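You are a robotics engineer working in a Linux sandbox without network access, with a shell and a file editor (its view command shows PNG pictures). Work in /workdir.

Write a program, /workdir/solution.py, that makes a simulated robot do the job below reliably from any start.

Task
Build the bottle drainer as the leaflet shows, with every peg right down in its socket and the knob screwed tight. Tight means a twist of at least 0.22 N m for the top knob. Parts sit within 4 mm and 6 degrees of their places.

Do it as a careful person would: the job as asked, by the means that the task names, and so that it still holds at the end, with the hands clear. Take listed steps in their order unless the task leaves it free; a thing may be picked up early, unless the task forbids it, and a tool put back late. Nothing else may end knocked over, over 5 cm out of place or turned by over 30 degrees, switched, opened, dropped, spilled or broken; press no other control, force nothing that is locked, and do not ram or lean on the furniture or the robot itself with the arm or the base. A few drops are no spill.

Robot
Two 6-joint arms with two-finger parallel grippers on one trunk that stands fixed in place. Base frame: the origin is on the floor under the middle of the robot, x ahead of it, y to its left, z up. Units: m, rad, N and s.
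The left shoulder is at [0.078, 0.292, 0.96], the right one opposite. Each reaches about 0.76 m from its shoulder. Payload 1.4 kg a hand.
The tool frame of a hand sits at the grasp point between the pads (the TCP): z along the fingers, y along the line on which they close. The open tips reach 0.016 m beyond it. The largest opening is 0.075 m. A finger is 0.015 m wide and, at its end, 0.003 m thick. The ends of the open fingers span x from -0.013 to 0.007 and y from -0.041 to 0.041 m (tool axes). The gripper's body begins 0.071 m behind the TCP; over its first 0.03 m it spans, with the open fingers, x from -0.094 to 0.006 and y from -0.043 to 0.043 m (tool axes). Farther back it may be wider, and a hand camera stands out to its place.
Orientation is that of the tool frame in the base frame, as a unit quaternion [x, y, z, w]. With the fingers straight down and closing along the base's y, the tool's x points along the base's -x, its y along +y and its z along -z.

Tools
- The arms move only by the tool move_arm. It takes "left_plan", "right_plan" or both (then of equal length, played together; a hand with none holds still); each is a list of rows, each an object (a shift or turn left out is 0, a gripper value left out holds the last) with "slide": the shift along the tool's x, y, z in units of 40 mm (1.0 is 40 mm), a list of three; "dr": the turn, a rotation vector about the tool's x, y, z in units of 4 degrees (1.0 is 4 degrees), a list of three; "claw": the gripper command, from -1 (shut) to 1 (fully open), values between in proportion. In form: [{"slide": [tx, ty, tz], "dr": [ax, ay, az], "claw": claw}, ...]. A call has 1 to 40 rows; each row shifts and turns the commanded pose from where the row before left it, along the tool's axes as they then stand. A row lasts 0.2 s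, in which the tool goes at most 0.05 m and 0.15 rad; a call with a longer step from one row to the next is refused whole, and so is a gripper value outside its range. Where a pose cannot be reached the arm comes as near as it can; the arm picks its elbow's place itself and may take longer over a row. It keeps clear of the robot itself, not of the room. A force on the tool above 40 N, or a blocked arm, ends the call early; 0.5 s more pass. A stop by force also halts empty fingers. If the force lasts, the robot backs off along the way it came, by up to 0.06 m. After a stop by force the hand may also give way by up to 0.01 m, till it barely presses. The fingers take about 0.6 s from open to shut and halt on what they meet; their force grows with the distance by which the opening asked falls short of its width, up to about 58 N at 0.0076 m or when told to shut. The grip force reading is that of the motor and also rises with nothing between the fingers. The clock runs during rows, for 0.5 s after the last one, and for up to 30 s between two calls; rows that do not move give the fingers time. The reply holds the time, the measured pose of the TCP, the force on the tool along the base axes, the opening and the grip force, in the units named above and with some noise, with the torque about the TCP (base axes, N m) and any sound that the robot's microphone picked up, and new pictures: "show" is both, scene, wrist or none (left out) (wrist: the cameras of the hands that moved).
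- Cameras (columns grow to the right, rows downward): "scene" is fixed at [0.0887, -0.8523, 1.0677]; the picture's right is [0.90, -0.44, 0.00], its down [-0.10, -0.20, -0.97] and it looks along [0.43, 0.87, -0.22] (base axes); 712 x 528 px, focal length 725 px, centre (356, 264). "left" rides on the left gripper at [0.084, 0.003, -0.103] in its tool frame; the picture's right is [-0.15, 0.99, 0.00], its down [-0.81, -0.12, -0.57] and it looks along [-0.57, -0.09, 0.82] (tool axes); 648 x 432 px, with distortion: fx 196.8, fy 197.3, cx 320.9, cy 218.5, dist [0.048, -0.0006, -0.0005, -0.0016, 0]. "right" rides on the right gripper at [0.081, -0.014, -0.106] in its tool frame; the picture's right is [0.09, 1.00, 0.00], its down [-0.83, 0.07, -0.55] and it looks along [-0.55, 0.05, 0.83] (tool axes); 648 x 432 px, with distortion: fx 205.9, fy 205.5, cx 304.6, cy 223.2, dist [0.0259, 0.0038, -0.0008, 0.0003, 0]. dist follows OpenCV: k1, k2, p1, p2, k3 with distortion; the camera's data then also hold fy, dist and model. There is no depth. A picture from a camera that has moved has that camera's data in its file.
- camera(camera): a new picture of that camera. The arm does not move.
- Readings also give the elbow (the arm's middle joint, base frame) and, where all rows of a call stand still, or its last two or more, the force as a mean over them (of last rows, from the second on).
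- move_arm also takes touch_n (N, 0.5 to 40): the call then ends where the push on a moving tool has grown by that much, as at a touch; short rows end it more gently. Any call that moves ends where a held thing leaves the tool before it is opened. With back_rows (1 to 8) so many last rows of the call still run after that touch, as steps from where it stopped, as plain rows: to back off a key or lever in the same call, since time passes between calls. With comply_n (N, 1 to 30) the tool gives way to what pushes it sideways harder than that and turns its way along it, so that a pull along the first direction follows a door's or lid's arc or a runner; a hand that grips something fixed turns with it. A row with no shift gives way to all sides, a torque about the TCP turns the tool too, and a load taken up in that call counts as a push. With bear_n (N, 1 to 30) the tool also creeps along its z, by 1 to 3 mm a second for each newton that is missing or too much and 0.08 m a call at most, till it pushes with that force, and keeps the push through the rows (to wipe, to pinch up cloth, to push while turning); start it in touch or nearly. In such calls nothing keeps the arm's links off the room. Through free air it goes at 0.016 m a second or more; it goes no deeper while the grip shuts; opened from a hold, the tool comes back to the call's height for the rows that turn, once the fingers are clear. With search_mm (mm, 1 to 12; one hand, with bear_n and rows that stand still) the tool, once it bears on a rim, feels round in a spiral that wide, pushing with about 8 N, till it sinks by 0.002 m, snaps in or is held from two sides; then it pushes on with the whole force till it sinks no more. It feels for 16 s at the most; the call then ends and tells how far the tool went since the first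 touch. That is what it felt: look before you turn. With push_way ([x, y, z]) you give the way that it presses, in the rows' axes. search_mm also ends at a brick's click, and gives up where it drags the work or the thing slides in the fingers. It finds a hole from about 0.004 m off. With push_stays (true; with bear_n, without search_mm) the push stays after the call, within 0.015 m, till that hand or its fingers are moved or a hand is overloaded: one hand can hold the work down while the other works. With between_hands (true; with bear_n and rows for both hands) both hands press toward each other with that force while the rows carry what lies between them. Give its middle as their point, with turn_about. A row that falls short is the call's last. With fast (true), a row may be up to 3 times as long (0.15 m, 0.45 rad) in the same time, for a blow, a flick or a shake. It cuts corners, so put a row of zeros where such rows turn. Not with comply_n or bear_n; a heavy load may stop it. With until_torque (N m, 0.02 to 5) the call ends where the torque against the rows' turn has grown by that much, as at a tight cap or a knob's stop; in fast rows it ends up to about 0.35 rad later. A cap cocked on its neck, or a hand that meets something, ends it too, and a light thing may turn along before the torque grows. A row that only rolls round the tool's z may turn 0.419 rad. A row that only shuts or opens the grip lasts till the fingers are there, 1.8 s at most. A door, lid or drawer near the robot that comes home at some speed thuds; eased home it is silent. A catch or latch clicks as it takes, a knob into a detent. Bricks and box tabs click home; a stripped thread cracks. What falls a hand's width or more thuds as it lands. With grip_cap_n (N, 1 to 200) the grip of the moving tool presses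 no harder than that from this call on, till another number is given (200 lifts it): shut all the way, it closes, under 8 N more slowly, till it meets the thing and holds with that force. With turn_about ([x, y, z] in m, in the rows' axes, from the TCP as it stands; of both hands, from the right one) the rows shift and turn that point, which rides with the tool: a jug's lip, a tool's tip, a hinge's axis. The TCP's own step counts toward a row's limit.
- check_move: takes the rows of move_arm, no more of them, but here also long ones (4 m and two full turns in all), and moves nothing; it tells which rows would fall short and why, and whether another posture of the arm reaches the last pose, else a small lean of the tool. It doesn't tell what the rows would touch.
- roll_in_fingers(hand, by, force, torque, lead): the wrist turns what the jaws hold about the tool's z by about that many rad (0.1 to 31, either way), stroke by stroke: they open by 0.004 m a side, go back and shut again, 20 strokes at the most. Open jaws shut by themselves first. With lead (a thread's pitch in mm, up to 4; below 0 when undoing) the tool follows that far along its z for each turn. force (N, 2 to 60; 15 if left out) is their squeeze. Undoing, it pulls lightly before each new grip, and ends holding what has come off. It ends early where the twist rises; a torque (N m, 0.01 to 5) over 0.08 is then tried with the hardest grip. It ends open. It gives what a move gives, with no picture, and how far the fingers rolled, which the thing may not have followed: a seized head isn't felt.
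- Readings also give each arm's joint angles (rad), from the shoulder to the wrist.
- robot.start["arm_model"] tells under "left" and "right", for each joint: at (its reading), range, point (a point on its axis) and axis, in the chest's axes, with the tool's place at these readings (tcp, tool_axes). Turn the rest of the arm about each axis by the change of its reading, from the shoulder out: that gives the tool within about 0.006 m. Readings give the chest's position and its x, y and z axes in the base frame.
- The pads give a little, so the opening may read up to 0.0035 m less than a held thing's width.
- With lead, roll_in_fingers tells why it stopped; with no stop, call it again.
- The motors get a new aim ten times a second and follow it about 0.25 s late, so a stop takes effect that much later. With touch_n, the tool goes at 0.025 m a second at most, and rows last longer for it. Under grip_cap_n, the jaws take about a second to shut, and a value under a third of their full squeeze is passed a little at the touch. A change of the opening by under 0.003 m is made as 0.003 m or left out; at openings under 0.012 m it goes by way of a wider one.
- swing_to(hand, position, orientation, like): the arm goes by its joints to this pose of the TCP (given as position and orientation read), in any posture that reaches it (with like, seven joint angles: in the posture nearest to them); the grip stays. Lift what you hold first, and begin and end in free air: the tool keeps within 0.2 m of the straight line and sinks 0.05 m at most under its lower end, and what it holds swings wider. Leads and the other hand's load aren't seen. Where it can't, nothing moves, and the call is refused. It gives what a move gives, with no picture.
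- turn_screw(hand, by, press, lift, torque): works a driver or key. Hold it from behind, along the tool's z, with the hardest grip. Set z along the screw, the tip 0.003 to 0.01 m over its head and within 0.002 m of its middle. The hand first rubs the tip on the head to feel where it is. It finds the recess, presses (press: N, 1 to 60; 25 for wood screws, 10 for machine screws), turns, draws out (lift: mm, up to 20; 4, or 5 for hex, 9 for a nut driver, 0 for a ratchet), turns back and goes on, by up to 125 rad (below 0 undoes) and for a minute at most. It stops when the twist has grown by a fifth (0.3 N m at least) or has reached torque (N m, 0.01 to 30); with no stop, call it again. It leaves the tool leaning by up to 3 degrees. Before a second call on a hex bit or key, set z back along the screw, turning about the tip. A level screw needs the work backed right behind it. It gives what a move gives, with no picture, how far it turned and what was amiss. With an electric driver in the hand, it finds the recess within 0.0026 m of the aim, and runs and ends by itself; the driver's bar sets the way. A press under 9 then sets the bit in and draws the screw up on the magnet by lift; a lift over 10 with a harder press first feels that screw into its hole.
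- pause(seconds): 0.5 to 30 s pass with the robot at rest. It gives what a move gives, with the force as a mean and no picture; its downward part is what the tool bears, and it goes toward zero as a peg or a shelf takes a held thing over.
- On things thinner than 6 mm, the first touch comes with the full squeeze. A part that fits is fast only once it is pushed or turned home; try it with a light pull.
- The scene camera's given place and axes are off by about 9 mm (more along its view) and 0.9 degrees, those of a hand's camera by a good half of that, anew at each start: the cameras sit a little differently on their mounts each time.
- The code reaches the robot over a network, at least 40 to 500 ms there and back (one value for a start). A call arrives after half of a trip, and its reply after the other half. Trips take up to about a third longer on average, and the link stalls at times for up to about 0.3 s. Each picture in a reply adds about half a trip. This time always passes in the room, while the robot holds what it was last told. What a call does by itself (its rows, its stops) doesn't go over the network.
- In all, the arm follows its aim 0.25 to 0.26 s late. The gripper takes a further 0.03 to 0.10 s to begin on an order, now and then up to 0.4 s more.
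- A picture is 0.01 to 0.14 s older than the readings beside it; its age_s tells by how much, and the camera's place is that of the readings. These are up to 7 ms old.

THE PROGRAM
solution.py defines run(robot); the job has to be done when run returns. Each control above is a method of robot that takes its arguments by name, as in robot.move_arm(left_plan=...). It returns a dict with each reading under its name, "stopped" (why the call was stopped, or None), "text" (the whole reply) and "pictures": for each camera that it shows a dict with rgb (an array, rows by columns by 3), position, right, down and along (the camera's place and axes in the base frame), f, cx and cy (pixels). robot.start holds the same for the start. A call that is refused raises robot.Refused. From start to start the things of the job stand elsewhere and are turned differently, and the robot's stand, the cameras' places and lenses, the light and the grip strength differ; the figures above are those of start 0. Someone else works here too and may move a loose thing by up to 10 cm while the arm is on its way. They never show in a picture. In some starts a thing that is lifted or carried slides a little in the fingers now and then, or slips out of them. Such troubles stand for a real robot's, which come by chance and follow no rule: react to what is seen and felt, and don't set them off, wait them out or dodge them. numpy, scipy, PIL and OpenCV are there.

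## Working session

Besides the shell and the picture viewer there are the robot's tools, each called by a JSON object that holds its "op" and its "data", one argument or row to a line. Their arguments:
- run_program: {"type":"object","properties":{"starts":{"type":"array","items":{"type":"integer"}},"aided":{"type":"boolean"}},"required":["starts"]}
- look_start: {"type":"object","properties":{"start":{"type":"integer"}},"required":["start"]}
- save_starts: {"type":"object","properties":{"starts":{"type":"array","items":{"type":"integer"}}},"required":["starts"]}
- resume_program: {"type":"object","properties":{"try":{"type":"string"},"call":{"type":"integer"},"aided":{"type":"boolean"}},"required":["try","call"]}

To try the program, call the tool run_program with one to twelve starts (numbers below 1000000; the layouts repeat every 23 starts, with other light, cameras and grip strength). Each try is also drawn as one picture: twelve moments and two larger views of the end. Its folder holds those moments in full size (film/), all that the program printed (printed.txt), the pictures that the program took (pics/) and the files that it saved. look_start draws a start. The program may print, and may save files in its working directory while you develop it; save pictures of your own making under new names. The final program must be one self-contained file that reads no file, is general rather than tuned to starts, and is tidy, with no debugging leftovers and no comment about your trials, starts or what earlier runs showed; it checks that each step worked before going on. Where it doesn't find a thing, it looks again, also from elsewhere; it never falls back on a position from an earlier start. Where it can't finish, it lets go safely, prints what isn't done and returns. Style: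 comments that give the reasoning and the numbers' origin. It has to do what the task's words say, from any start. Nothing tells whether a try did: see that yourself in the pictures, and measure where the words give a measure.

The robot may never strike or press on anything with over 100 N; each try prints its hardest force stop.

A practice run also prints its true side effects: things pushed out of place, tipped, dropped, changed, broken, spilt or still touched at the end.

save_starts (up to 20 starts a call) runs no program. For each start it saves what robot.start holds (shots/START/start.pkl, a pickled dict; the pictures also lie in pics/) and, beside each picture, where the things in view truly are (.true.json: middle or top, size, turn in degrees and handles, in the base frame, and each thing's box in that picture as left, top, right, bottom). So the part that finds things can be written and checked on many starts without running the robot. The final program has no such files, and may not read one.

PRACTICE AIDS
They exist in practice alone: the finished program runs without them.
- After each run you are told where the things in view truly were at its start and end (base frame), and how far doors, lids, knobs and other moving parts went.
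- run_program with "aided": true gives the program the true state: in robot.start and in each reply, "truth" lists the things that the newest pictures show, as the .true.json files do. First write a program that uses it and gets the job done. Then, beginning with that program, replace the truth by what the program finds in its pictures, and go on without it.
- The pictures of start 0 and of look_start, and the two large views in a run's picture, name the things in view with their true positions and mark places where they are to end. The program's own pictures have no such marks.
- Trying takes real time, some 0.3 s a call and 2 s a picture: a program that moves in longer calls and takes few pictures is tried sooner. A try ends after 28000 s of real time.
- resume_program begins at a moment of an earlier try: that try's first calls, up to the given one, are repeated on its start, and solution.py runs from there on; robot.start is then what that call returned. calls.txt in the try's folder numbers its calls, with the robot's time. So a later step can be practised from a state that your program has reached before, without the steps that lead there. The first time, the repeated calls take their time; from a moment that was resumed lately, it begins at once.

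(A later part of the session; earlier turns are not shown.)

```bash
cd /workdir && ls runs/004_start1 runs/004_start1/pics; cut -c1-230 runs/004_start1/printed.txt
```

```text
runs/004_start1:
calls.txt
film
film.png
log.pkl
pics
printed.txt
solution.py

runs/004_start1/pics:
000_left.json
000_left.png
000_right.json
000_right.png
000_scene.json
000_scene.png
067_left.json
067_left.png
070_left.json
070_left.png
072_left.json
072_left.png
075_left.json
075_left.png
076_scene.json
076_scene.png
078_left.json
078_left.png
[{'name': 'drip dish', 'centre': [0.518, -0.08, 0.823], 'size': [0.239, 0.239, 0.209], 'yaw': -175.0, 'tilt': 0, 'foot_top_z': [0.718, 0.928]}, {'name': 'green hub', 'centre': [0.738, -0.171, 0.747], 'size': [0.103, 0.092, 0.057],
still left t 0.9 real 0.63 cmd [0.2707 0.4517 0.9732] err mm [0. 0. 0.] deg [0. 0. 0.] F [-0.5, 0.3, -0.1] T [0.0, 0.03, -0.01] gap 0.0749 0.0 q [-0.531, 0.098, 0.0, 1.752, 1.295, 1.587, -0.524] None
still left t 1.8 real 0.66 cmd [0.2707 0.4517 0.9732] err mm [0. 0. 0.] deg [0. 0. 0.] F [-0.9, -0.1, -0.2] T [0.01, 0.01, 0.0] gap 0.0749 0.0 q [-0.531, 0.098, 0.0, 1.752, 1.295, 1.587, -0.524] None
time: 1.8
left_position: [0.2707, 0.4517, 0.9732]
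left_orientation: [-0.003, 1.0, 0.005, -0.005]
left_ft_force: [-0.9, -0.1, -0.2]
left_mean force: [0.21, 0.01, 0.08]
left_ft_torque: [0.01, 0.01, 0.0]
left_finger_gap: 0.0749
left_grip_force: 0.0
left_joint angles: [-0.531, 0.098, 0.0, 1.752, 1.295, 1.587, -0.524]
left_elbow: [0.0989, 0.323, 1.2231]
right_position: [0.3572, -0.1711, 0.948]
right_orientation: [0.0, 1.0, 0.01, 0.006]
right_ft_force: [0.5, -0.6, 0.3]
right_mean force: [0.19, 0.1, -0.07]
right_ft_torque: [-0.01, 0.03, -0.03]
right_finger_gap: 0.0749
right_grip_force: 0.1
right_joint angles: [0.354, 0.342, 0.0, 1.546, 1.234, 1.557, 0.354]
right_elbow: [0.1619, -0.262, 1.2093]
left joints allow a turn about the tool's z of: [1.571, -2.793]
chest position: [-0.0001, -0.0001, 0.96]
chest axes: [[1.0, 0.0, 0.0], [0.0, 1.0, 0.0], [0.0, 0.0, 1.0]]
dict_keys(['stopped', 'text', 'time', 'left_position', 'left_orientation', 'left_ft_force', 'left_mean force', 'left_ft_torque', 'left_finger_gap', 'left_grip_force', 'left_joint angles', 'left_elbow', 'right_position', 'right_ori
move left t 4.0 real 1.58 cmd [0.45 0.3  1.  ] err mm [-29.   25.6  -3.4] deg [ 0.34 -0.69  0.11] F [-4.9, 0.0, -1.1] T [0.0, -0.06, -0.01] gap 0.0749 0.1 q [-0.061, 0.539, 0.0, 1.068, 1.522, 1.576, -0.059] None
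still left t 5.0 real 0.64 cmd [0.45 0.3  1.  ] err mm [-28.2  25.4  -3.7] deg [ 0.34 -0.57  0.11] F [-2.7, 0.4, -2.0] T [-0.02, -0.04, -0.03] gap 0.0749 0.1 q [-0.061, 0.545, 0.0, 1.061, 1.524, 1.576, -0.059] None
still left t 5.9 real 0.67 cmd [0.45 0.3  1.  ] err mm [-28.   25.4  -3.8] deg [ 0.34 -0.69  0.11] F [-2.3, 0.3, -0.7] T [-0.03, 0.01, -0.01] gap 0.0749 0.0 q [-0.061, 0.545, 0.0, 1.061, 1.524, 1.576, -0.059] None
still left t 6.8 real 0.87 cmd [0.45 0.3  1.  ] err mm [-28.   25.4  -3.8] deg [ 0.34 -0.69  0.11] F [-2.6, 0.6, -1.5] T [0.02, -0.06, -0.02] gap 0.0749 0.0 q [-0.061, 0.545, 0.0, 1.061, 1.524, 1.576, -0.059] None
step01 left t 7.8 real 0.69 cmd [0.452 0.3   1.   ] err mm [-27.7  25.3  -4.5] deg [ 0.34 -0.57  0.  ] F [-3.1, 0.2, -0.8] T [0.0, -0.03, -0.01] gap 0.0749 0.1 q [-0.059, 0.557, 0.0, 1.045, 1.527, 1.574, -0.059] None
step01 left t 8.8 real 0.67 cmd [0.454 0.3   1.   ] err mm [-27.9  25.3  -4.9] deg [ 0.34 -0.69  0.  ] F [-3.1, 0.2, -2.1] T [0.03, -0.05, -0.02] gap 0.0749 0.1 q [-0.061, 0.564, 0.0, 1.037, 1.529, 1.574, -0.059] None
step01 left t 9.7 real 0.64 cmd [0.456 0.3   1.   ] err mm [-28.9  25.1  -5.5] deg [ 0.34 -0.92  0.  ] F [1.3, 0.1, 1.0] T [-0.05, 0.05, 0.03] gap 0.0749 0.1 q [-0.059, 0.565, 0.0, 1.037, 1.524, 1.574, -0.059] None
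step01 left t 10.6 real 0.61 cmd [0.458 0.3   1.   ] err mm [-30.8  25.   -5.7] deg [ 0.34 -0.92  0.  ] F [-2.4, -0.2, -1.9] T [0.0, -0.01, 0.02] gap 0.0749 0.1 q [-0.059, 0.567, 0.0, 1.035, 1.525, 1.574, -0.059] None
step01 left t 11.6 real 0.65 cmd [0.46 0.3  1.  ] err mm [-32.8  25.   -5.7] deg [ 0.34 -0.92  0.  ] F [-3.0, 0.8, -0.4] T [0.02, 0.0, -0.01] gap 0.0749 0.0 q [-0.059, 0.567, 0.0, 1.035, 1.525, 1.574, -0.059] None
step01 left t 12.5 real 0.81 cmd [0.462 0.3   1.   ] err mm [-33.7  24.9  -5.9] deg [ 0.34 -0.92  0.  ] F [-4.4, 0.2, -2.9] T [0.01, -0.01, -0.06] gap 0.0749 0.1 q [-0.059, 0.571, 0.0, 1.028, 1.525, 1.574, -0.059] None
step01 left t 13.5 real 0.67 cmd [0.464 0.3   1.   ] err mm [-32.3  25.4  -6.2] deg [ 0.34 -1.26 -0.11] F [-1.7, 0.3, -0.8] T [0.03, 0.01, 0.0] gap 0.0749 0.1 q [-0.059, 0.581, 0.0, 1.014, 1.525, 1.574, -0.061] None
step01 left t 14.4 real 0.63 cmd [0.466 0.3   1.   ] err mm [-31.8  25.3  -7.1] deg [ 0.34 -1.26 -0.11] F [-4.6, 0.6, -2.1] T [-0.01, -0.03, 0.01] gap 0.0749 0.1 q [-0.058, 0.592, 0.0, 0.998, 1.529, 1.574, -0.061] None
step0-1 left t 15.3 real 0.62 cmd [0.464 0.3   1.   ] err mm [-29.8  25.1  -7. ] deg [ 0.34 -1.38 -0.11] F [-0.5, 1.3, 0.2] T [0.0, -0.03, -0.05] gap 0.0749 0.0 q [-0.058, 0.59, 0.0, 1.0, 1.527, 1.574, -0.059] None
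step0-1 left t 16.3 real 0.71 cmd [0.462 0.3   1.   ] err mm [-30.1  25.   -9. ] deg [ 0.34 -0.69 -0.11] F [-2.1, -1.2, -2.3] T [0.0, -0.01, -0.04] gap 0.0749 0.0 q [-0.058, 0.59, 0.0, 1.012, 1.527, 1.574, -0.061] None
step0-1 left t 17.3 real 0.69 cmd [0.46 0.3  1.  ] err mm [-28.2  24.9  -9.1] deg [ 0.34 -0.69 -0.11] F [2.3, -0.2, 0.5] T [0.04, -0.03, -0.04] gap 0.0749 0.0 q [-0.058, 0.588, 0.0, 1.014, 1.525, 1.574, -0.059] None
step0-1 left t 18.2 real 0.78 cmd [0.458 0.3   1.   ] err mm [-28.9  24.8 -10.7] deg [ 0.34 -0.23 -0.11] F [3.5, 0.8, 1.5] T [0.01, -0.05, 0.0] gap 0.0749 0.1 q [-0.058, 0.585, 0.0, 1.03, 1.525, 1.574, -0.059] None
step0-1 left t 19.1 real 0.64 cmd [0.456 0.3   1.   ] err mm [-29.6  24.8 -10.9] deg [ 0.23  0.11 -0.11] F [3.7, 0.1, 0.6] T [-0.02, 0.04, 0.01] gap 0.0749 0.0 q [-0.059, 0.576, 0.0, 1.044, 1.524, 1.574, -0.061] None
step0-1 left t 20.1 real 0.65 cmd [0.454 0.3   1.   ] err mm [-31.   24.6 -10.7] deg [ 0.23  0.34 -0.11] F [3.7, -0.1, 0.9] T [-0.01, 0.02, 0.03] gap 0.0749 0.0 q [-0.058, 0.564, 0.0, 1.061, 1.522, 1.574, -0.059] None
step0-1 left t 21.0 real 0.62 cmd [0.452 0.3   1.   ] err mm [-31.   24.2 -10.2] deg [ 0.23  0.46 -0.11] F [2.9, 0.6, 1.2] T [0.01, 0.03, 0.0] gap 0.0749 0.1 q [-0.058, 0.555, 0.0, 1.075, 1.518, 1.574, -0.059] None
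step0-1 left t 21.9 real 0.64 cmd [0.45 0.3  1.  ] err mm [-30.6  24.2 -10.3] deg [ 0.23  0.46 -0.11] F [5.1, 0.4, 2.2] T [-0.03, 0.07, -0.01] gap 0.0749 0.0 q [-0.058, 0.546, 0.0, 1.091, 1.511, 1.574, -0.059] None
step11 left t 22.8 real 0.63 cmd [0.45  0.302 1.   ] err mm [-31.1  23.4 -10.6] deg [0.23 0.46 0.11] F [2.5, -1.2, 0.7] T [0.03, 0.08, 0.0] gap 0.0749 0.1 q [-0.061, 0.546, 0.0, 1.091, 1.511, 1.576, -0.061] None
step11 left t 23.8 real 0.79 cmd [0.45  0.304 1.   ] err mm [-31.1  22.  -10.7] deg [0.23 0.46 0.11] F [2.9, -0.4, 1.1] T [0.01, 0.01, 0.02] gap 0.0749 0.1 q [-0.063, 0.546, 0.0, 1.091, 1.511, 1.576, -0.061] None
step11 left t 24.7 real 0.64 cmd [0.45  0.306 1.   ] err mm [-31.1  22.  -11.1] deg [0.23 0.46 0.23] F [3.2, -0.2, 1.3] T [0.0, 0.02, 0.06] gap 0.0749 0.1 q [-0.068, 0.545, 0.0, 1.096, 1.508, 1.576, -0.063] None
step11 left t 25.6 real 0.58 cmd [0.45  0.308 1.   ] err mm [-31.4  22.  -11.1] deg [0.23 0.34 0.23] F [3.4, 1.1, 1.0] T [0.01, 0.03, 0.01] gap 0.0749 0.1 q [-0.073, 0.545, 0.0, 1.096, 1.508, 1.576, -0.068] None
step11 left t 26.6 real 0.60 cmd [0.45 0.31 1.  ] err mm [-31.5  21.6 -11.2] deg [0.23 0.34 0.23] F [2.3, 0.6, 1.0] T [0.01, 0.03, 0.02] gap 0.0749 0.0 q [-0.077, 0.545, 0.0, 1.096, 1.508, 1.576, -0.072] None
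step11 left t 27.5 real 0.60 cmd [0.45  0.312 1.   ] err mm [-31.8  21.9 -11.2] deg [0.23 0.46 0.23] F [-1.7, -0.8, -1.5] T [0.0, 0.0, 0.06] gap 0.0749 0.0 q [-0.082, 0.545, 0.0, 1.094, 1.51, 1.576, -0.077] None
step11 left t 28.4 real 0.62 cmd [0.45  0.314 1.   ] err mm [-31.9  21.5 -11.1] deg [0.23 0.34 0.23] F [2.9, 0.0, 1.2] T [-0.05, 0.02, 0.04] gap 0.0749 0.1 q [-0.087, 0.545, 0.0, 1.096, 1.508, 1.576, -0.08] None
step11 left t 29.3 real 0.82 cmd [0.45  0.316 1.   ] err mm [-32.1  21.7 -11.3] deg [0.23 0.34 0.23] F [0.5, -0.2, -0.4] T [-0.01, 0.03, 0.04] gap 0.0749 0.0 q [-0.093, 0.545, 0.0, 1.094, 1.51, 1.576, -0.087] None
step1-1 left t 30.3 real 0.69 cmd [0.45  0.314 1.   ] err mm [-32.   23.3 -11.2] deg [0.23 0.34 0.23] F [1.2, -0.1, -0.1] T [-0.01, 0.03, 0.02] gap 0.0749 0.1 q [-0.091, 0.545, 0.0, 1.096, 1.508, 1.576, -0.087] None
step1-1 left t 31.2 real 0.68 cmd [0.45  0.312 1.   ] err mm [-32.   24.2 -11. ] deg [0.23 0.34 0.11] F [1.6, 0.5, 0.0] T [-0.02, 0.03, -0.01] gap 0.0749 0.1 q [-0.087, 0.545, 0.0, 1.096, 1.508, 1.576, -0.086] None
step1-1 left t 32.1 real 0.67 cmd [0.45 0.31 1.  ] err mm [-32.1  25.7 -11.2] deg [0.23 0.34 0.  ] F [1.9, -0.1, 0.4] T [-0.03, -0.01, -0.02] gap 0.0749 0.1 q [-0.087, 0.545, 0.0, 1.096, 1.508, 1.576, -0.086] None
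step1-1 left t 33.0 real 0.67 cmd [0.45  0.308 1.   ] err mm [-31.8  25.9 -11.4] deg [ 0.23  0.34 -0.23] F [-0.1, 0.2, 0.1] T [0.01, 0.03, -0.05] gap 0.0749 0.1 q [-0.082, 0.545, 0.0, 1.096, 1.508, 1.576, -0.086] None
step1-1 left t 34.0 real 0.65 cmd [0.45  0.306 1.   ] err mm [-31.7  25.6 -10.9] deg [ 0.23  0.34 -0.34] F [-0.5, -0.2, -0.2] T [0.04, 0.0, -0.02] gap 0.0749 0.0 q [-0.077, 0.545, 0.0, 1.096, 1.51, 1.576, -0.082] None
step1-1 left t 34.9 real 0.80 cmd [0.45  0.304 1.   ] err mm [-31.4  25.4 -11. ] deg [ 0.23  0.34 -0.34] F [2.0, 0.3, 0.2] T [0.0, 0.0, -0.03] gap 0.0749 0.1 q [-0.07, 0.543, 0.0, 1.096, 1.508, 1.576, -0.075] None
step1-1 left t 35.8 real 0.59 cmd [0.45  0.302 1.   ] err mm [-31.3  25.6 -10.9] deg [ 0.23  0.34 -0.34] F [2.7, 0.8, 1.0] T [0.03, 0.03, -0.01] gap 0.0749 0.0 q [-0.066, 0.543, 0.0, 1.096, 1.508, 1.576, -0.072] None
step1-1 left t 36.7 real 0.60 cmd [0.45 0.3  1.  ] err mm [-31.3  25.8 -10.9] deg [ 0.23  0.34 -0.34] F [2.8, -0.1, -0.1] T [-0.01, 0.02, -0.03] gap 0.0749 0.1 q [-0.063, 0.543, 0.0, 1.096, 1.508, 1.576, -0.066] None
step21 left t 37.6 real 0.59 cmd [0.45  0.3   1.002] err mm [-31.5  25.8 -12.8] deg [ 0.23  0.34 -0.34] F [-0.4, 0.3, -0.5] T [0.02, 0.0, -0.02] gap 0.0749 0.0 q [-0.063, 0.545, 0.0, 1.094, 1.51, 1.574, -0.066] None
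step21 left t 38.6 real 0.58 cmd [0.45  0.3   1.004] err mm [-31.5  25.8 -14.7] deg [ 0.23  0.34 -0.34] F [-1.1, 0.5, -0.1] T [-0.02, -0.02, 0.0] gap 0.0749 0.1 q [-0.063, 0.545, 0.0, 1.094, 1.511, 1.574, -0.066] None
step21 left t 39.5 real 0.60 cmd [0.45  0.3   1.006] err mm [-30.7  25.1 -14.3] deg [ 0.23  0.11 -0.23] F [0.7, 1.3, -0.3] T [-0.03, -0.05, -0.07] gap 0.0749 0.0 q [-0.059, 0.545, 0.0, 1.084, 1.517, 1.574, -0.065] None
step21 left t 40.4 real 0.73 cmd [0.45  0.3   1.008] err mm [-30.5  25.2 -15.7] deg [ 0.23  0.11 -0.34] F [-0.1, 1.0, -1.5] T [-0.04, -0.03, -0.02] gap 0.0749 0.2 q [-0.061, 0.545, 0.0, 1.08, 1.518, 1.574, -0.065] None
step21 left t 41.4 real 0.61 cmd [0.45 0.3  1.01] err mm [-30.9  25.1 -16.6] deg [ 0.23  0.11 -0.34] F [-0.2, 0.8, -0.7] T [0.04, -0.02, -0.03] gap 0.0749 0.0 q [-0.061, 0.545, 0.0, 1.075, 1.524, 1.574, -0.065] None
step21 left t 42.3 real 0.62 cmd [0.45  0.3   1.012] err mm [-30.8  25.2 -18.7] deg [ 0.23  0.11 -0.34] F [-0.1, 0.3, -1.2] T [-0.02, -0.06, -0.01] gap 0.0749 0.1 q [-0.061, 0.545, 0.0, 1.075, 1.524, 1.574, -0.065] None
step21 left t 43.3 real 0.71 cmd [0.45  0.3   1.014] err mm [-30.8  25.1 -18.2] deg [ 0.23 -0.23 -0.11] F [4.6, 1.5, 1.5] T [0.01, 0.08, -0.04] gap 0.0749 0.0 q [-0.061, 0.539, 0.0, 1.073, 1.525, 1.574, -0.061] None
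step21 left t 44.3 real 0.68 cmd [0.45  0.3   1.016] err mm [-31.3  25.1 -18.6] deg [ 0.34 -0.46  0.  ] F [1.0, 0.3, 0.6] T [-0.01, -0.03, -0.06] gap 0.0749 0.0 q [-0.061, 0.536, 0.0, 1.072, 1.527, 1.574, -0.061] None
step2-1 left t 45.2 real 0.64 cmd [0.45  0.3   1.014] err mm [-31.1  25.1 -16.6] deg [ 0.34 -0.46  0.  ] F [3.7, 0.6, 0.8] T [-0.02, 0.03, 0.0] gap 0.0749 0.1 q [-0.061, 0.534, 0.0, 1.073, 1.525, 1.574, -0.061] None
step2-1 left t 46.1 real 0.80 cmd [0.45  0.3   1.012] err mm [-31.1  24.9 -14.7] deg [ 0.34 -0.46  0.  ] F [2.8, 0.8, 0.1] T [0.01, -0.01, -0.03] gap 0.0749 0.0 q [-0.061, 0.536, 0.0, 1.073, 1.525, 1.574, -0.061] None
step2-1 left t 47.0 real 0.65 cmd [0.45 0.3  1.01] err mm [-31.6  25.5 -13.6] deg [ 0.34 -0.46  0.  ] F [5.0, 0.9, 2.5] T [0.0, 0.05, 0.01] gap 0.0749 0.0 q [-0.061, 0.532, 0.0, 1.08, 1.522, 1.574, -0.061] None
step2-1 left t 48.0 real 0.63 cmd [0.45  0.3   1.008] err mm [-32.7  25.6 -14.7] deg [0.34 0.   0.  ] F [-0.8, -0.5, -1.0] T [0.02, -0.02, 0.02] gap 0.0749 0.1 q [-0.061, 0.534, 0.0, 1.091, 1.517, 1.576, -0.061] None
step2-1 left t 48.9 real 0.63 cmd [0.45  0.3   1.006] err mm [-32.5  25.1 -12.6] deg [ 0.23 -0.11  0.  ] F [0.8, -0.1, -0.3] T [0.03, 0.06, -0.01] gap 0.0749 0.0 q [-0.061, 0.534, 0.0, 1.093, 1.515, 1.574, -0.061] None
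step2-1 left t 49.9 real 0.62 cmd [0.45  0.3   1.004] err mm [-32.6  25.1 -13.4] deg [0.23 0.11 0.  ] F [2.8, 0.7, 0.7] T [0.02, 0.05, 0.02] gap 0.0749 0.1 q [-0.061, 0.531, 0.0, 1.108, 1.504, 1.574, -0.061] None
step2-1 left t 50.8 real 0.57 cmd [0.45  0.3   1.002] err mm [-32.   24.8 -12.5] deg [ 0.23 -0.11  0.  ] F [2.0, 0.7, 1.4] T [-0.01, 0.0, -0.01] gap 0.0749 0.1 q [-0.061, 0.531, 0.0, 1.112, 1.497, 1.574, -0.061] None
step2-1 left t 51.7 real 0.76 cmd [0.45 0.3  1.  ] err mm [-32.4  24.9 -12.7] deg [0.23 0.   0.  ] F [2.9, 0.2, 0.6] T [0.01, 0.02, -0.03] gap 0.0749 0.0 q [-0.059, 0.529, 0.0, 1.124, 1.489, 1.574, -0.061] None
left hand would fall short: row 1 (row 1: joint 4 at its end (1 is at the shoulder); short by 0.378 m and 0.0 rad; no clear posture reaches the last pose from here)
{'stopped': None, 'text': 'left hand would fall short: row 1 (row 1: joint 4 at its end (1 is at the shoulder); short by 0.018 m and 0.0 rad; no clear posture reaches the last pose from here; it does with the tool turned by [0.192
hub left t 54.3 real 1.45 cmd [0.708 0.171 0.875] err mm [-148.5   83.4   51.4] deg [-0.05  7.26 -0.36] F [-1.4, -0.4, 0.2] T [-0.01, -0.06, -0.05] gap 0.0749 0.2 q [0.091, 1.115, 0.0, 0.311, 1.492, 1.588, 0.082] None
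snap hub 0.66
hub left t 56.2 real 1.42 cmd [0.708 0.171 0.815] err mm [-162.4   82.2   41.4] deg [-0.13  9.09 -0.6 ] F [-1.5, -0.1, -1.5] T [-0.01, -0.02, -0.03] gap 0.0749 0.0 q [0.093, 0.944, 0.0, 0.923, 1.084, 1.583, 0.082] None
snap hub 0.79
hub left t 58.8 real 2.03 cmd [0.708 0.171 0.815] err mm [-156.3   82.4   51.3] deg [0.45 7.29 0.73] F [-0.1, -1.1, 0.4] T [0.01, -0.01, 0.01] gap 0.0749 0.1 q [0.075, 0.976, 0.0, 0.824, 1.18, 1.37, -0.581] None
snap hub 0.74
hub left t 62.3 real 2.00 cmd [0.708 0.171 0.825] err mm [-158.6   84.1   39. ] deg [-0.03  9.64 -0.22] F [1.8, -0.3, -0.6] T [0.0, 0.01, -0.01] gap 0.0749 0.1 q [0.154, 0.646, 0.0, 1.47, 0.56, 1.862, 0.41] None
snap hub 0.76
taken
dict_keys(['stopped', 'text', 'taken', 'truth', 'pictures'])
[{'name': 'drip dish', 'centre': [0.518, -0.08, 0.823], 'size': [0.239, 0.239, 0.209], 'yaw': -175.0, 'tilt': 0, 'foot_top_z': [0.718, 0.928]}, {'name': 'green hub', 'centre': [0.738, -0.171, 0.747], 'size': [0.103, 0.092, 0.057],
snap hub 0.57
up left t 65.3 real 1.54 cmd [0.6  0.25 1.  ] err mm [-125.2   74.7   43.3] deg [1.07 5.17 2.52] F [-3.3, 0.0, -1.4] T [-0.01, 0.0, 0.06] gap 0.0749 0.1 q [-0.051, 0.6, 0.0, 0.763, 1.518, 1.588, -0.014] None
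snap up 0.67
```

```bash
cd /workdir && cat > dev/kinfit.py <<'E'
import pickle,numpy as np
from scipy.spatial.transform import Rotation as Rot
from scipy.optimize import least_squares
D=[]
for e in pickle.load(open('runs/004_start1/log.pkl','rb')):
    r=e['r']
    if 'left_position' in r: D.append(('left',r))
for s in range(40):
    r=pickle.load(open(f'shots/{s}/start.pkl','rb'))
    D+= [('left',r),('right',r)]
    if s<6:
      for h in('left','right'):
        m=r['arm_model'][h];P=np.array(m['point']);A=np.array(m['axis']);T=np.array(m['tool_axes'])
        W=P[5]+A[5]*((P[6]-P[5])@A[5])
        print(s,h,P[0],np.linalg.norm(P[3]-P[1]).round(4),np.linalg.norm(P[4]-P[3]).round(4),np.linalg.norm(W-P[4]).round(4),(T@(m['tcp']-W)).round(4),r['chest position'])
def fk(q,h,x):
    s=1 if h=='right' else -1
    q=np.delete(q,2)
    a=s*q[0];th=q[1]+q[2]+q[3]
    R=Rot.from_euler('ZYX',[a,th,s*(q[4]-np.pi/2)]).as_matrix()@Rot.from_euler('z',s*q[5]).as_matrix()
    an=np.array([q[1],q[1]+q[2]-x[3],th])
    r=0.02+x[:3]@np.sin(an);z=0.96+x[:3]@np.cos(an)
    return np.array([0.06+r*np.cos(a),-s*0.3+r*np.sin(a),z])+R@x[4:7],R
def res(x): return np.concatenate([fk(r[h+'_joint angles'],h,x)[0]-r[h+'_position'] for h,r in D])
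x0=np.array([.264,.2522,.074,.2402,.044,0,.1667])
print(res(x0).std())
o=least_squares(res,x0);print(o.x.round(5),res(o.x).std())
E=np.array([Rot.from_matrix(fk(r[h+'_joint angles'],h,o.x)[1].T@Rot.from_quat(r[h+'_orientation']).as_matrix()).as_rotvec() for h,r in D]);print(E.mean(0),E.std(0))
for s in range(12):
    r=pickle.load(open(f'shots/{s}/start.pkl','rb'))
    for h in('left','right'):
        p=r['pictures'][h];R=Rot.from_quat(r[h+'_orientation']).as_matrix()
        print(s,h,(R.T@(p['position']-r[h+'_position'])).round(4),(R.T@p['along']).round(2),(R.T@p['right']).round(2),p['f'],p['fy'],p['cx'],p['cy'],p['dist'],p['model'],p['rgb'].shape)
E
python3 dev/kinfit.py
```

```text
0 left [ 0.06    0.3    -0.0409] 0.264 0.2522 0.074 [ 0.0441 -0.      0.1663] [-0.0002, -0.0, 0.9599]
0 right [ 0.06   -0.3    -0.0409] 0.264 0.2523 0.074 [ 4.410e-02 -1.000e-04  1.663e-01] [-0.0002, -0.0, 0.9599]
1 left [ 0.06    0.3    -0.0409] 0.264 0.2522 0.0741 [ 4.400e-02 -1.000e-04  1.662e-01] [-0.0001, -0.0001, 0.96]
1 right [ 0.06   -0.3    -0.0409] 0.264 0.2522 0.074 [0.0439 0.     0.1663] [-0.0001, -0.0001, 0.96]
2 left [ 0.06    0.3    -0.0409] 0.264 0.2522 0.074 [0.0439 0.     0.1663] [-0.0001, -0.0, 0.9602]
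2 right [ 0.06   -0.3    -0.0409] 0.264 0.2522 0.0739 [0.044  0.     0.1664] [-0.0001, -0.0, 0.9602]
3 left [ 0.06    0.3    -0.0409] 0.264 0.2522 0.0741 [0.044  0.     0.1663] [-0.0001, 0.0, 0.9601]
3 right [ 0.06   -0.3    -0.0409] 0.2641 0.2523 0.074 [0.044  0.     0.1663] [-0.0001, 0.0, 0.9601]
4 left [ 0.06    0.3    -0.0409] 0.264 0.2522 0.074 [ 0.044  -0.      0.1663] [-0.0001, -0.0, 0.9601]
4 right [ 0.06   -0.3    -0.0409] 0.264 0.2522 0.0741 [0.044  0.     0.1662] [-0.0001, -0.0, 0.9601]
5 left [ 0.06    0.3    -0.0409] 0.264 0.2522 0.074 [ 4.400e-02 -1.000e-04  1.663e-01] [0.0001, -0.0, 0.9599]
5 right [ 0.06   -0.3    -0.0409] 0.264 0.2523 0.074 [ 0.044  -0.      0.1663] [0.0001, -0.0, 0.9599]
0.0003267113043051672
[ 2.6417e-01  2.5216e-01  7.4470e-02  2.3993e-01  4.4010e-02 -4.0000e-05
  1.6587e-01] 0.0002407318391671253
[-0.00015336 -0.00020906  0.00029534] [0.00116757 0.00130979 0.00125838]
0 left [ 0.0843  0.0019 -0.1039] [-0.57 -0.09  0.82] [-0.15  0.99  0.01] 196.8 197.3 320.9 218.5 [ 0.048  -0.0006 -0.0005 -0.0016  0.    ] radial (432, 648, 3)
0 right [ 0.0812 -0.0145 -0.1057] [-0.55  0.05  0.83] [ 0.09  1.   -0.  ] 205.9 205.5 304.6 223.2 [ 0.0259  0.0038 -0.0008  0.0003  0.    ] radial (432, 648, 3)
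1 left [ 0.0811  0.0088 -0.1037] [-0.65 -0.03  0.76] [-0.08  1.   -0.04] 204.7 204.1 328.4 214.1 [ 0.0532 -0.011  -0.0006 -0.0002  0.    ] radial (432, 648, 3)
1 right [ 0.0803 -0.0044 -0.101 ] [-0.57 -0.    0.82] [0.06 1.   0.05] 207.1 207.3 304.6 215.7 [ 0.0244 -0.0017 -0.0016 -0.0024  0.    ] radial (432, 648, 3)
2 left [ 0.0782  0.0101 -0.1037] [-0.62 -0.02  0.79] [-0.01  1.    0.01] 256.4 256.9 311.2 221.3 [-0.0006 -0.005   0.0021 -0.0004  0.    ] radial (432, 648, 3)
2 right [ 0.0843 -0.0057 -0.1035] [-0.55  0.07  0.83] [ 0.02  1.   -0.07] 210.4 210.6 318.9 221.4 [ 0.0398 -0.0138 -0.0024  0.0009  0.    ] radial (432, 648, 3)
3 left [ 0.0826  0.0058 -0.1051] [-0.64 -0.07  0.76] [-0.16  0.99 -0.05] 261.5 262.0 336.3 208.6 [ 0.0189 -0.0177  0.0006  0.0012  0.    ] radial (432, 648, 3)
3 right [ 0.0843 -0.0101 -0.1011] [-0.58  0.03  0.81] [ 0.04  1.   -0.  ] 204.0 203.7 328.6 229.0 [-0.0175  0.0109 -0.0007  0.0003  0.    ] radial (432, 648, 3)
4 left [ 0.0837  0.0037 -0.1055] [-0.68 -0.02  0.74] [-0.1   0.99 -0.06] 246.8 245.7 311.5 215.3 [ 0.0521 -0.0249  0.0008  0.0002  0.    ] radial (432, 648, 3)
4 right [ 0.085  -0.0066 -0.1019] [-0.58  0.07  0.81] [0.18 0.98 0.05] 242.7 242.4 332.7 224.5 [ 0.0344 -0.0147  0.0003  0.      0.    ] radial (432, 648, 3)
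5 left [ 0.0841  0.0078 -0.1033] [-0.58  0.    0.82] [0.02 1.   0.01] 220.1 219.7 320.2 219.2 [ 0.0478  0.0135  0.0012 -0.0005  0.    ] radial (432, 648, 3)
5 right [ 0.0839 -0.0093 -0.1027] [-0.66  0.02  0.75] [0.15 0.98 0.1 ] 273.7 274.4 339.8 229.0 [ 0.0243 -0.0221 -0.0004  0.0005  0.    ] radial (432, 648, 3)
6 left [ 0.0851  0.0056 -0.1047] [-0.56 -0.09  0.83] [-0.12  0.99  0.02] 196.7 196.7 316.9 218.6 [-0.0068  0.0046 -0.0004 -0.0008  0.    ] radial (432, 648, 3)
6 right [ 0.0845 -0.0058 -0.1014] [-0.58  0.12  0.81] [ 0.09  0.99 -0.08] 207.9 207.5 338.3 222.6 [-0.003  -0.0004 -0.0001  0.0007  0.    ] radial (432, 648, 3)
7 left [ 0.0884  0.0044 -0.1043] [-0.55 -0.02  0.83] [-0.15  0.99 -0.07] 194.1 193.8 342.4 210.1 [ 0.0189  0.0014 -0.0002  0.0005  0.    ] radial (432, 648, 3)
7 right [ 0.0814 -0.0071 -0.1037] [-0.57  0.03  0.82] [0.15 0.99 0.07] 208.8 208.8 339.4 217.1 [ 0.02    0.0012 -0.0007  0.0008  0.    ] radial (432, 648, 3)
8 left [ 0.0804  0.0093 -0.1037] [-0.6  -0.1   0.79] [-0.09  0.99  0.06] 202.5 202.6 331.9 215.6 [0.0308 0.0043 0.0011 0.0005 0.    ] radial (432, 648, 3)
8 right [ 0.0852 -0.0137 -0.1008] [-0.56 -0.01  0.83] [0.12 0.99 0.09] 242.4 242.9 336.0 216.2 [-0.0144  0.0055  0.0015  0.0002  0.    ] radial (432, 648, 3)
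9 left [ 0.0811  0.0087 -0.102 ] [-0.54 -0.08  0.84] [-0.17  0.99 -0.01] 210.9 211.4 332.2 217.6 [ 0.0462 -0.0112 -0.0001  0.0013  0.    ] radial (432, 648, 3)
9 right [ 0.0794 -0.011  -0.1012] [-0.55  0.06  0.83] [0.14 0.99 0.02] 259.2 258.4 336.0 226.7 [ 0.0082 -0.0042  0.0016  0.0004  0.    ] radial (432, 648, 3)
10 left [ 0.0821  0.0131 -0.1021] [-0.67 -0.05  0.74] [-0.13  0.99 -0.05] 208.8 209.2 315.6 204.3 [ 0.04   -0.0068 -0.0007 -0.0011  0.    ] radial (432, 648, 3)
10 right [ 0.0851 -0.0137 -0.1062] [-0.55  0.12  0.83] [ 0.16  0.99 -0.03] 237.0 236.7 324.3 218.8 [ 0.0267 -0.0003  0.001  -0.0005  0.    ] radial (432, 648, 3)
11 left [ 0.084   0.0075 -0.1027] [-0.62 -0.03  0.79] [-0.08  1.   -0.02] 244.0 243.5 327.7 215.1 [-0.0173 -0.0009 -0.0007  0.0006  0.    ] radial (432, 648, 3)
11 right [ 0.0872 -0.0023 -0.1052] [-0.59  0.12  0.8 ] [0.22 0.98 0.01] 245.6 246.5 323.7 217.7 [-0.0243 -0.002   0.0006 -0.0005  0.    ] radial (432, 648, 3)
```

```bash
cd /workdir && cat > dev/kin.py <<'E'
import numpy as np, pickle, time
from scipy.spatial.transform import Rotation as Rot
SIDE={'left':-1.,'right':1.}
QLO=np.array([-2.58309,-1.53589,0.03491,-1.53589,0.03491,-2.05949]);QHI=np.array([3.01942,2.05949,3.05433,1.53589,3.10669,2.05949])
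DOWN=np.diag([-1.,1,-1])
def rot(v): return Rot.from_rotvec(v).as_matrix()
def rz(a): return rot([0,0,np.radians(a)])
def ry(a): return rot([0,np.radians(a),0])
def rx(a): return rot([np.radians(a),0,0])
def fk(h,q):
    s=SIDE[h];a=s*q[0];th=q[1]+q[2]+q[3]
    R=rot([0,0,a])@rot([0,th,0])@rot([s*(q[4]-np.pi/2),0,0])@rot([0,0,s*q[5]])
    an=np.array([q[1],q[1]+q[2]-0.2402,th]);L=np.array([.264,.2522,.074])
    r=0.02+L@np.sin(an);z=0.96+L@np.cos(an)
    return np.array([0.06+r*np.cos(a),-s*0.3+r*np.sin(a),z])+R@[.044,0,.1663],R
def ik(h,p,R,m=0.02):
    s=SIDE[h];W=p-R@[.044,0,.1663]-[0.06,-s*0.3,0.96]
    a=np.arctan2(W[1],W[0]);M=rot([0,0,-a])@R
    b=-np.arcsin(M[1,2]);th=np.arctan2(M[0,2],M[2,2])%(2*np.pi);c=np.arctan2(M[1,0],M[1,1])
    r=np.hypot(W[0],W[1])-0.02-0.074*np.sin(th);z=W[2]-0.074*np.cos(th)
    ce=(r*r+z*z-.264**2-.2522**2)/(2*.264*.2522)
    if abs(ce)>1: return None
    e=np.arccos(ce);q2=np.arctan2(r,z)-np.arctan2(.2522*np.sin(e),.264+.2522*np.cos(e))
    q=np.array([s*a,q2,e+0.2402,th-q2-e-0.2402,np.pi/2+s*b,s*c])
    return q if np.all(q>QLO+m) and np.all(q<QHI-m) else None
LOG=[]
def qof(r,h): return np.delete(np.array(r[h+'_joint angles']),2)
class Arm:
    def __init__(s,robot,h):
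        s.r=robot;s.h=h;s.last=robot.start;s.q=qof(robot.start,h)
    def rows(s,path,claw=None):
        out=[];p,R=fk(s.h,s.q)
        for q in path:
            p1,R1=fk(s.h,q)
            row={'slide':(R.T@(p1-p)/0.04).tolist(),'dr':(np.degrees(Rot.from_matrix(R.T@R1).as_rotvec())/4).tolist()}
            if claw is not None: row['claw']=claw
            out.append(row);p,R=p1,R1
        return out
    def play(s,path,claw=None,tag='',quiet=False,**kw):
        t=time.time()
        for i in range(0,len(path),40):
            r=s.r.move_arm(**{s.h+'_plan':s.rows(path[i:i+40],claw)},**kw);s.q=path[i:i+40][-1]
            if r['stopped']: break
        s.last=r
        s.report(r,tag,t,quiet)
        return r
    def report(s,r,tag,t=0,quiet=False):
        p,R=fk(s.h,s.q)
        if not quiet: print(tag,s.h,'t',r['time'],'cmd',p.round(3),'err',((r[s.h+'_position']-p)*1e3).round(1),'dq',((qof(r,s.h)-s.q)*1e3).round().astype(int),'F',r[s.h+'_ft_force'],'gap',r[s.h+'_finger_gap'],r[s.h+'_grip_force'],r['stopped'])
        LOG.append(dict(tag=tag,h=s.h,q=s.q,r=r))
    def joint(s,q,step=0.07,hold=0,**kw):
        n=max(1,int(np.ceil(np.abs((q-s.q)*[1,1,1,.7,.7,.6]).sum()/step/1.4)))
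        while True:
            path=[s.q+(q-s.q)*(i+1)/n for i in range(n)]
            rs=s.rows(path)
            if max(np.linalg.norm(r['slide']) for r in rs)<1.1 and max(np.linalg.norm(r['dr']) for r in rs)<2.0: break
            n+=1
        return s.play(path+[q]*hold,**kw)
    def go(s,p,R,**kw):
        q=ik(s.h,np.array(p,float),R)
        if q is None: print('no ik',kw.get('tag'));return None
        return s.joint(q,**kw)
    def line(s,p,R=None,step=0.02,hold=0,**kw):
        p0,R0=fk(s.h,s.q);R=R0 if R is None else R
        rv=Rot.from_matrix(R0.T@R).as_rotvec();p=np.array(p,float)
        n=max(1,int(np.ceil(max(np.linalg.norm(p-p0)/step,np.linalg.norm(rv)/0.1))))
        path=[ik(s.h,p0+(p-p0)*(i+1)/n,R0@rot(rv*(i+1)/n)) for i in range(n)]
        if any(q is None for q in path): print('no line',kw.get('tag'));return None
        return s.play(path+[path[-1]]*hold,**kw)
    def snap(s,tag='',cam=None):
        r=s.r.camera(camera=cam or s.h)
        LOG.append(dict(tag=tag,h=s.h,q=s.q,r={**s.last,**r}))
        return r
def save():
    pickle.dump(LOG,open('log.pkl','wb'))
E
cat dev/kin.py > solution.py; cat >> solution.py <<'E'
def run(robot):
    LOG.append(dict(tag='start',r=robot.start))
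    T={t['name']:t for t in robot.start['truth']}
    A={h:Arm(robot,h) for h in SIDE}
    dish=T['drip dish'];zt=dish['foot_top_z'][0]
    sc=robot.start['pictures']['scene']
    u,v=(551,378) if sc['position'][1]<-1 else (609,353)
    d=sc['along']+(u-sc['cx'])/sc['f']*sc['right']+(v-sc['cy'])/sc['f']*sc['down']
    knob=sc['position']+d*(zt+0.02-sc['position'][2])/d[2];print('knob',knob)
    def home(a):
        a.go([0.33,-SIDE[a.h]*0.42,1.0],rz(-SIDE[a.h]*10)@ry(-25)@DOWN,tag='home')
    try:
        for a in A.values(): home(a)
        a.snap('scene','scene')
        for name in ['green hub','red hub','wooden spacer','knob','drip dish']:
            c=knob+[0,0,0.02] if name=='knob' else np.array(T[name]['centre'][:2]+[T[name]['foot_top_z'][1]])
            a=A['left' if c[1]>0 else 'right']
            az=np.degrees(np.arctan2(c[1]+SIDE[a.h]*0.3,c[0]-0.06))
            def view(yaw,pit,off,up=0):
                R=rz(az+yaw)@ry(pit)@DOWN
                return c-R@off+[0,0,up],R
            a.go([c[0],c[1],0.99],rz(az)@ry(-45)@DOWN,tag='over')
            if name=='wooden spacer': vs=[(0,-25,[0.03,0,0.09]),(20,-35,[0.02,0,0.12])]
            elif name=='drip dish': vs=[(0,-30,[0.04,0,0.015]),(0,-10,[0.06,0,0.01]),(30,-15,[0.03,0,0.03]),(-30,-15,[0.0,0,0.04]),(0,-60,[0.04,0,0.02]),(0,-90,[0.04,0,0.03]),(0,-110,[0.04,0,0.05])]
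            else: vs=[(0,-30,[0.035,0,0.02]),(30,-15,[0.03,0,0.03]),(-30,-15,[0.0,0,0.04]),(0,-55,[0.02,0,0.09])]
            for vv in vs:
                if a.go(*view(*vv),tag=name,hold=1): a.snap(name)
            a.go([c[0]-0.03,c[1],0.99],rz(az)@ry(-45)@DOWN,tag='over')
            if name=='drip dish':
                for cl in (1,0,-0.6,-1,1):
                    a.play([a.q]*3,claw=cl,tag='claw');a.snap('claw')
            home(a)
        a=A['right']
        a.go([0.5,-0.25,0.95],rz(15)@ry(-25)@DOWN,tag='fr')
        for j in range(6):
            for d in (0.03,0.005,0.005,-0.01,-0.01,-0.02,-0.005,-0.005):
                q=a.q.copy();q[j]+=d
                a.joint(q,tag=f'j{j} {d}')
    finally: save()
E
```

```text
(no output)
```

{"op": "run_program", "data": {
  "starts": [5,10],
  "aided": true
}}

```text
start 5: the program ran to its end; ended at 179 s after 99 calls; force stops 0; side effects: none; picture: runs/005_start5/film.png
truly, at the start (base frame, m): drip dish middle [0.501, -0.036, 0.817], turned -97.0 degrees; green hub middle [0.661, -0.255, 0.742], turned 87.0 degrees; red hub middle [0.614, 0.155, 0.742], turned 56.0 degrees; drainer peg middle [0.383, 0.245, 0.778], turned -1.0 degrees; drainer peg middle [0.434, 0.254, 0.778], turned -85.0 degrees; drainer peg middle [0.392, 0.2, 0.778], turned 34.0 degrees; drainer peg middle [0.442, 0.209, 0.778], turned 74.0 degrees; drainer peg middle [0.4, 0.154, 0.778], turned 109.0 degrees; drainer peg middle [0.45, 0.163, 0.778], turned 148.0 degrees; drainer peg middle [0.374, -0.274, 0.778], turned 54.0 degrees; drainer peg middle [0.425, -0.281, 0.778], turned 173.0 degrees; drainer peg middle [0.367, -0.319, 0.778], turned 156.0 degrees; drainer peg middle [0.418, -0.327, 0.778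], turned -56.0 degrees; drainer peg middle [0.361, -0.364, 0.778], turned 86.0 degrees; drainer peg middle [0.411, -0.372, 0.778], turned 155.0 degrees; wooden spacer middle [0.468, 0.112, 0.742], turned -105.0 degrees
truly, at the end (base frame, m): drip dish middle [0.501, -0.036, 0.817], turned -97.0 degrees; green hub middle [0.661, -0.255, 0.742], turned 87.0 degrees; red hub middle [0.614, 0.155, 0.742], turned 56.0 degrees; drainer peg middle [0.341, 0.239, 0.778], turned 18.0 degrees; drainer peg middle [0.386, 0.264, 0.778], turned -66.0 degrees; drainer peg middle [0.363, 0.199, 0.778], turned 53.0 degrees; drainer peg middle [0.403, 0.225, 0.778], turned 91.0 degrees; drainer peg middle [0.386, 0.159, 0.778], turned 128.0 degrees; drainer peg middle [0.43, 0.183, 0.778], turned 167.0 degrees; drainer peg middle [0.365, -0.275, 0.778], turned 38.0 degrees; drainer peg middle [0.411, -0.296, 0.778], turned 157.0 degrees; drainer peg middle [0.346, -0.316, 0.778], turned 140.0 degrees; drainer peg middle [0.392, -0.338, 0.778], turned -72.0 degrees; drainer peg middle [0.327, -0.358, 0.778], turned 69.0 degrees; drainer peg middle [0.368, -0.381, 0.778], turned 138.0 degrees; wooden spacer middle [0.468, 0.112, 0.742], turned -105.0 degrees
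0.075 0.0 None
j3 -0.005 right t 166.2 cmd [ 0.504 -0.254  0.958] err [-4.2 -0.6 -2.7] dq [-1  8 -8 26 -5 -2] F [-1.0, 0.0, -1.4] gap 0.075 0.0 None
j3 -0.005 right t 167.0 cmd [ 0.505 -0.254  0.958] err [-1.2  0.3 -1.7] dq [-1  8 -8 12 -5 -2] F [-1.5, 0.5, -1.2] gap 0.075 0.0 None
j4 0.03 right t 167.8 cmd [ 0.506 -0.259  0.958] err [-1.3  0.8 -1.3] dq [ -1   8 -10  16  -9  -2] F [-0.4, 0.0, 0.5] gap 0.075 0.1 None
j4 0.005 right t 168.6 cmd [ 0.506 -0.26   0.958] err [-1.5  1.1 -1.2] dq [ -3   8 -10  16 -15  -2] F [1.6, -0.3, -0.4] gap 0.075 0.0 None
j4 0.005 right t 169.3 cmd [ 0.506 -0.261  0.958] err [-1.4  0.7 -1.2] dq [ -1   8 -10  16  -8  -2] F [-1.7, 0.3, -1.0] gap 0.075 0.0 None
j4 -0.01 right t 170.1 cmd [ 0.506 -0.259  0.958] err [-1.2 -1.  -1.1] dq [ -1   8 -10  16  -2  -2] F [0.9, 0.4, -0.9] gap 0.075 0.0 None
j4 -0.01 right t 170.9 cmd [ 0.506 -0.257  0.958] err [-1.2 -0.8 -0.9] dq [ -1   8 -10  16   1  -2] F [2.2, 1.2, -0.1] gap 0.075 0.2 None
j4 -0.02 right t 171.7 cmd [ 0.505 -0.254  0.958] err [-0.4 -1.6 -1.2] dq [ -1   8 -10  12   4  -2] F [1.7, -0.3, 0.9] gap 0.075 0.0 None
j4 -0.005 right t 172.4 cmd [ 0.505 -0.253  0.958] err [-0.2 -2.4 -1.4] dq [ -3   8 -10  12   4  -2] F [-2.1, 0.4, -1.0] gap 0.075 0.1 None
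j4 -0.005 right t 173.2 cmd [ 0.505 -0.252  0.958] err [-0.3 -2.6 -1.4] dq [ -3   8 -10  12   5  -2] F [-0.5, -0.5, 0.2] gap 0.075 0.0 None
j5 0.03 right t 174.0 cmd [ 0.505 -0.251  0.958] err [-0.5 -2.7 -1.1] dq [ -3   8 -10  12   3 -16] F [1.7, 0.6, 0.5] gap 0.075 0.0 None
j5 0.005 right t 174.7 cmd [ 0.505 -0.251  0.958] err [-0.7 -1.9 -1.4] dq [ -3   8 -10  12   2  -9] F [-0.5, 0.5, -0.8] gap 0.075 0.1 None
j5 0.005 right t 175.5 cmd [ 0.505 -0.251  0.958] err [-0.7 -1.4 -1.1] dq [ -1   8 -10  12   2 -12] F [0.0, -0.4, 0.0] gap 0.075 0.1 None
j5 -0.01 right t 176.3 cmd [ 0.505 -0.251  0.958] err [-0.4 -1.  -1. ] dq [ -1   8 -10  10   2  -2] F [1.8, 1.0, 0.6] gap 0.075 0.1 None
j5 -0.01 right t 177.1 cmd [ 0.505 -0.251  0.958] err [-0.5 -0.7 -1. ] dq [ -1   8 -10  10   2   5] F [1.3, 0.4, 0.1] gap 0.075 0.0 None
j5 -0.02 right t 177.8 cmd [ 0.505 -0.252  0.958] err [-0.5 -0.9 -1.2] dq [ -3   8 -10  12   2  11] F [-0.2, -0.5, -0.7] gap 0.075 0.1 None
j5 -0.005 right t 178.6 cmd [ 0.505 -0.253  0.958] err [-0.5 -0.3 -1.1] dq [  1   8 -10  12   2   5] F [-1.0, 0.2, -0.7] gap 0.075 0.1 None
j5 -0.005 right t 179.4 cmd [ 0.505 -0.253  0.958] err [-0.6 -0.8 -1.1] dq [ -1   8 -10  12   2  10] F [-0.4, -0.8, -0.9] gap 0.075 0.0 None

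start 10: the program ran to its end; ended at 165 s after 92 calls; force stops 0; side effects: none; picture: runs/005_start10/film.png
truly, at the start (base frame, m): drip dish middle [0.463, -0.101, 0.826], turned 106.0 degrees; green hub middle [0.66, 0.106, 0.748], turned 45.0 degrees; red hub middle [0.73, -0.125, 0.748], turned 87.0 degrees; drainer peg middle [0.516, 0.182, 0.785], turned -96.0 degrees; drainer peg middle [0.563, 0.158, 0.785], turned 30.0 degrees; drainer peg middle [0.494, 0.139, 0.785], turned 12.0 degrees; drainer peg middle [0.541, 0.115, 0.785], turned -84.0 degrees; drainer peg middle [0.473, 0.097, 0.785], turned -92.0 degrees; drainer peg middle [0.52, 0.073, 0.785], turned -110.0 degrees; drainer peg middle [0.455, -0.333, 0.785], turned -141.0 degrees; drainer peg middle [0.508, -0.333, 0.785], turned -73.0 degrees; drainer peg middle [0.455, -0.38, 0.785], turned 136.0 degrees; drainer peg middle [0.508, -0.38, 0.785], turned 19.0 degrees; drainer peg middle [0.454, -0.428, 0.785], turned 141.0 degrees; drainer peg middle [0.507, -0.428, 0.785], turned -129.0 degrees; wooden spacer middle [0.587, 0.218, 0.748], turned 131.0 degrees
truly, at the end (base frame, m): drip dish middle [0.463, -0.101, 0.826], turned 106.0 degrees; green hub middle [0.66, 0.106, 0.748], turned 45.0 degrees; red hub middle [0.73, -0.125, 0.748], turned 87.0 degrees; drainer peg middle [0.516, 0.182, 0.785], turned -96.0 degrees; drainer peg middle [0.563, 0.158, 0.785], turned 30.0 degrees; drainer peg middle [0.494, 0.139, 0.785], turned 12.0 degrees; drainer peg middle [0.541, 0.115, 0.785], turned -84.0 degrees; drainer peg middle [0.473, 0.097, 0.785], turned -92.0 degrees; drainer peg middle [0.52, 0.073, 0.785], turned -110.0 degrees; drainer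 peg middle [0.455, -0.333, 0.785], turned -141.0 degrees; drainer peg middle [0.508, -0.333, 0.785], turned -73.0 degrees; drainer peg middle [0.455, -0.38, 0.785], turned 136.0 degrees; drainer peg middle [0.508, -0.38, 0.785], turned 19.0 degrees; drainer peg middle [0.454, -0.428, 0.785], turned 141.0 degrees; drainer peg middle [0.507, -0.428, 0.785], turned -129.0 degrees; wooden spacer middle [0.587, 0.218, 0.748], turned 131.0 degrees
1] dq [ 2  2 22  2 -3 -2] F [0.9, 0.0, 0.2] gap 0.0749 0.0 None
j3 -0.005 right t 151.5 cmd [ 0.504 -0.254  0.958] err [-6.8  0.1 -8.1] dq [ 1  2 18  7 -3 -2] F [-1.4, 0.4, -0.7] gap 0.0749 0.2 None
j3 -0.005 right t 152.2 cmd [ 0.505 -0.254  0.958] err [-4.7  0.1 -7.4] dq [ 1  2 18  2 -5 -2] F [-0.3, -0.2, -1.5] gap 0.0749 0.0 None
j4 0.03 right t 153.0 cmd [ 0.506 -0.259  0.958] err [-4.5  1.5 -7.2] dq [ 2  2 18 -2 -9 -2] F [1.3, -1.0, -1.0] gap 0.0749 0.1 None
j4 0.005 right t 153.8 cmd [ 0.506 -0.26   0.958] err [-4.3  1.4 -6.8] dq [ -1   2  18  -2 -15  -2] F [0.3, 0.2, -0.4] gap 0.0749 0.0 None
j4 0.005 right t 154.6 cmd [ 0.506 -0.261  0.958] err [-4.2  1.3 -7.1] dq [ 1  2 18 -2 -6 -2] F [-0.6, -0.4, -0.2] gap 0.0749 0.0 None
j4 -0.01 right t 155.4 cmd [ 0.506 -0.259  0.958] err [-3.  -0.4 -6.5] dq [ 1  2 18 -5  2 -2] F [1.6, 0.6, 0.2] gap 0.0749 0.1 None
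j4 -0.01 right t 156.2 cmd [ 0.506 -0.257  0.958] err [-3.2 -1.3 -6.9] dq [ 1  2 18 -5  8 -2] F [0.2, -0.1, -0.8] gap 0.0749 0.1 None
j4 -0.02 right t 157.0 cmd [ 0.505 -0.254  0.958] err [-3.  -1.  -6.6] dq [-1  2 18 -5  2 -2] F [0.5, -0.4, -1.6] gap 0.0749 0.2 None
j4 -0.005 right t 157.8 cmd [ 0.505 -0.253  0.958] err [-3.  -1.4 -6.8] dq [ 1  2 18 -5  7 -2] F [0.2, -0.5, -0.1] gap 0.0749 0.1 None
j4 -0.005 right t 158.8 cmd [ 0.505 -0.252  0.958] err [-3.2 -2.2 -6.5] dq [-1  2 17 -5  7 -2] F [2.5, 0.6, 0.2] gap 0.0749 0.1 None
j5 0.03 right t 159.6 cmd [ 0.505 -0.251  0.958] err [-3.1 -2.  -6.7] dq [ -1   4  17  -3   3 -11] F [-3.3, -0.2, -1.7] gap 0.0749 0.1 None
j5 0.005 right t 160.4 cmd [ 0.505 -0.251  0.958] err [-3.2 -2.1 -6.6] dq [ -1   2  17  -3   3 -14] F [-2.0, 0.7, -0.8] gap 0.0749 0.0 None
j5 0.005 right t 161.2 cmd [ 0.505 -0.251  0.958] err [-3.2 -1.6 -6.8] dq [  1   2  17  -3   5 -14] F [-1.9, 0.8, -0.1] gap 0.0749 0.0 None
j5 -0.01 right t 162.0 cmd [ 0.505 -0.251  0.958] err [-3.3 -1.3 -6.7] dq [ 1  2 18 -5  5 -4] F [-0.1, 0.1, -0.3] gap 0.0749 0.0 None
j5 -0.01 right t 162.8 cmd [ 0.505 -0.251  0.958] err [-3.3 -1.  -6.7] dq [-1  2 17 -5  2  3] F [-0.1, 0.5, -0.5] gap 0.0749 0.1 None
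j5 -0.02 right t 163.6 cmd [ 0.505 -0.252  0.958] err [-3.5 -0.2 -6.8] dq [ 2  2 17 -5  3  4] F [0.9, -0.4, -0.6] gap 0.0749 0.1 None
j5 -0.005 right t 164.4 cmd [ 0.505 -0.253  0.958] err [-3.6 -0.5 -6.7] dq [ 1  2 17 -5  3  9] F [0.2, 0.6, 0.1] gap 0.0749 0.0 None
j5 -0.005 right t 165.2 cmd [ 0.505 -0.253  0.958] err [-3.3 -1.1 -6.6] dq [ 1  2 17 -5  3  1] F [-0.2, 0.1, -0.6] gap 0.0749 0.1 None
```

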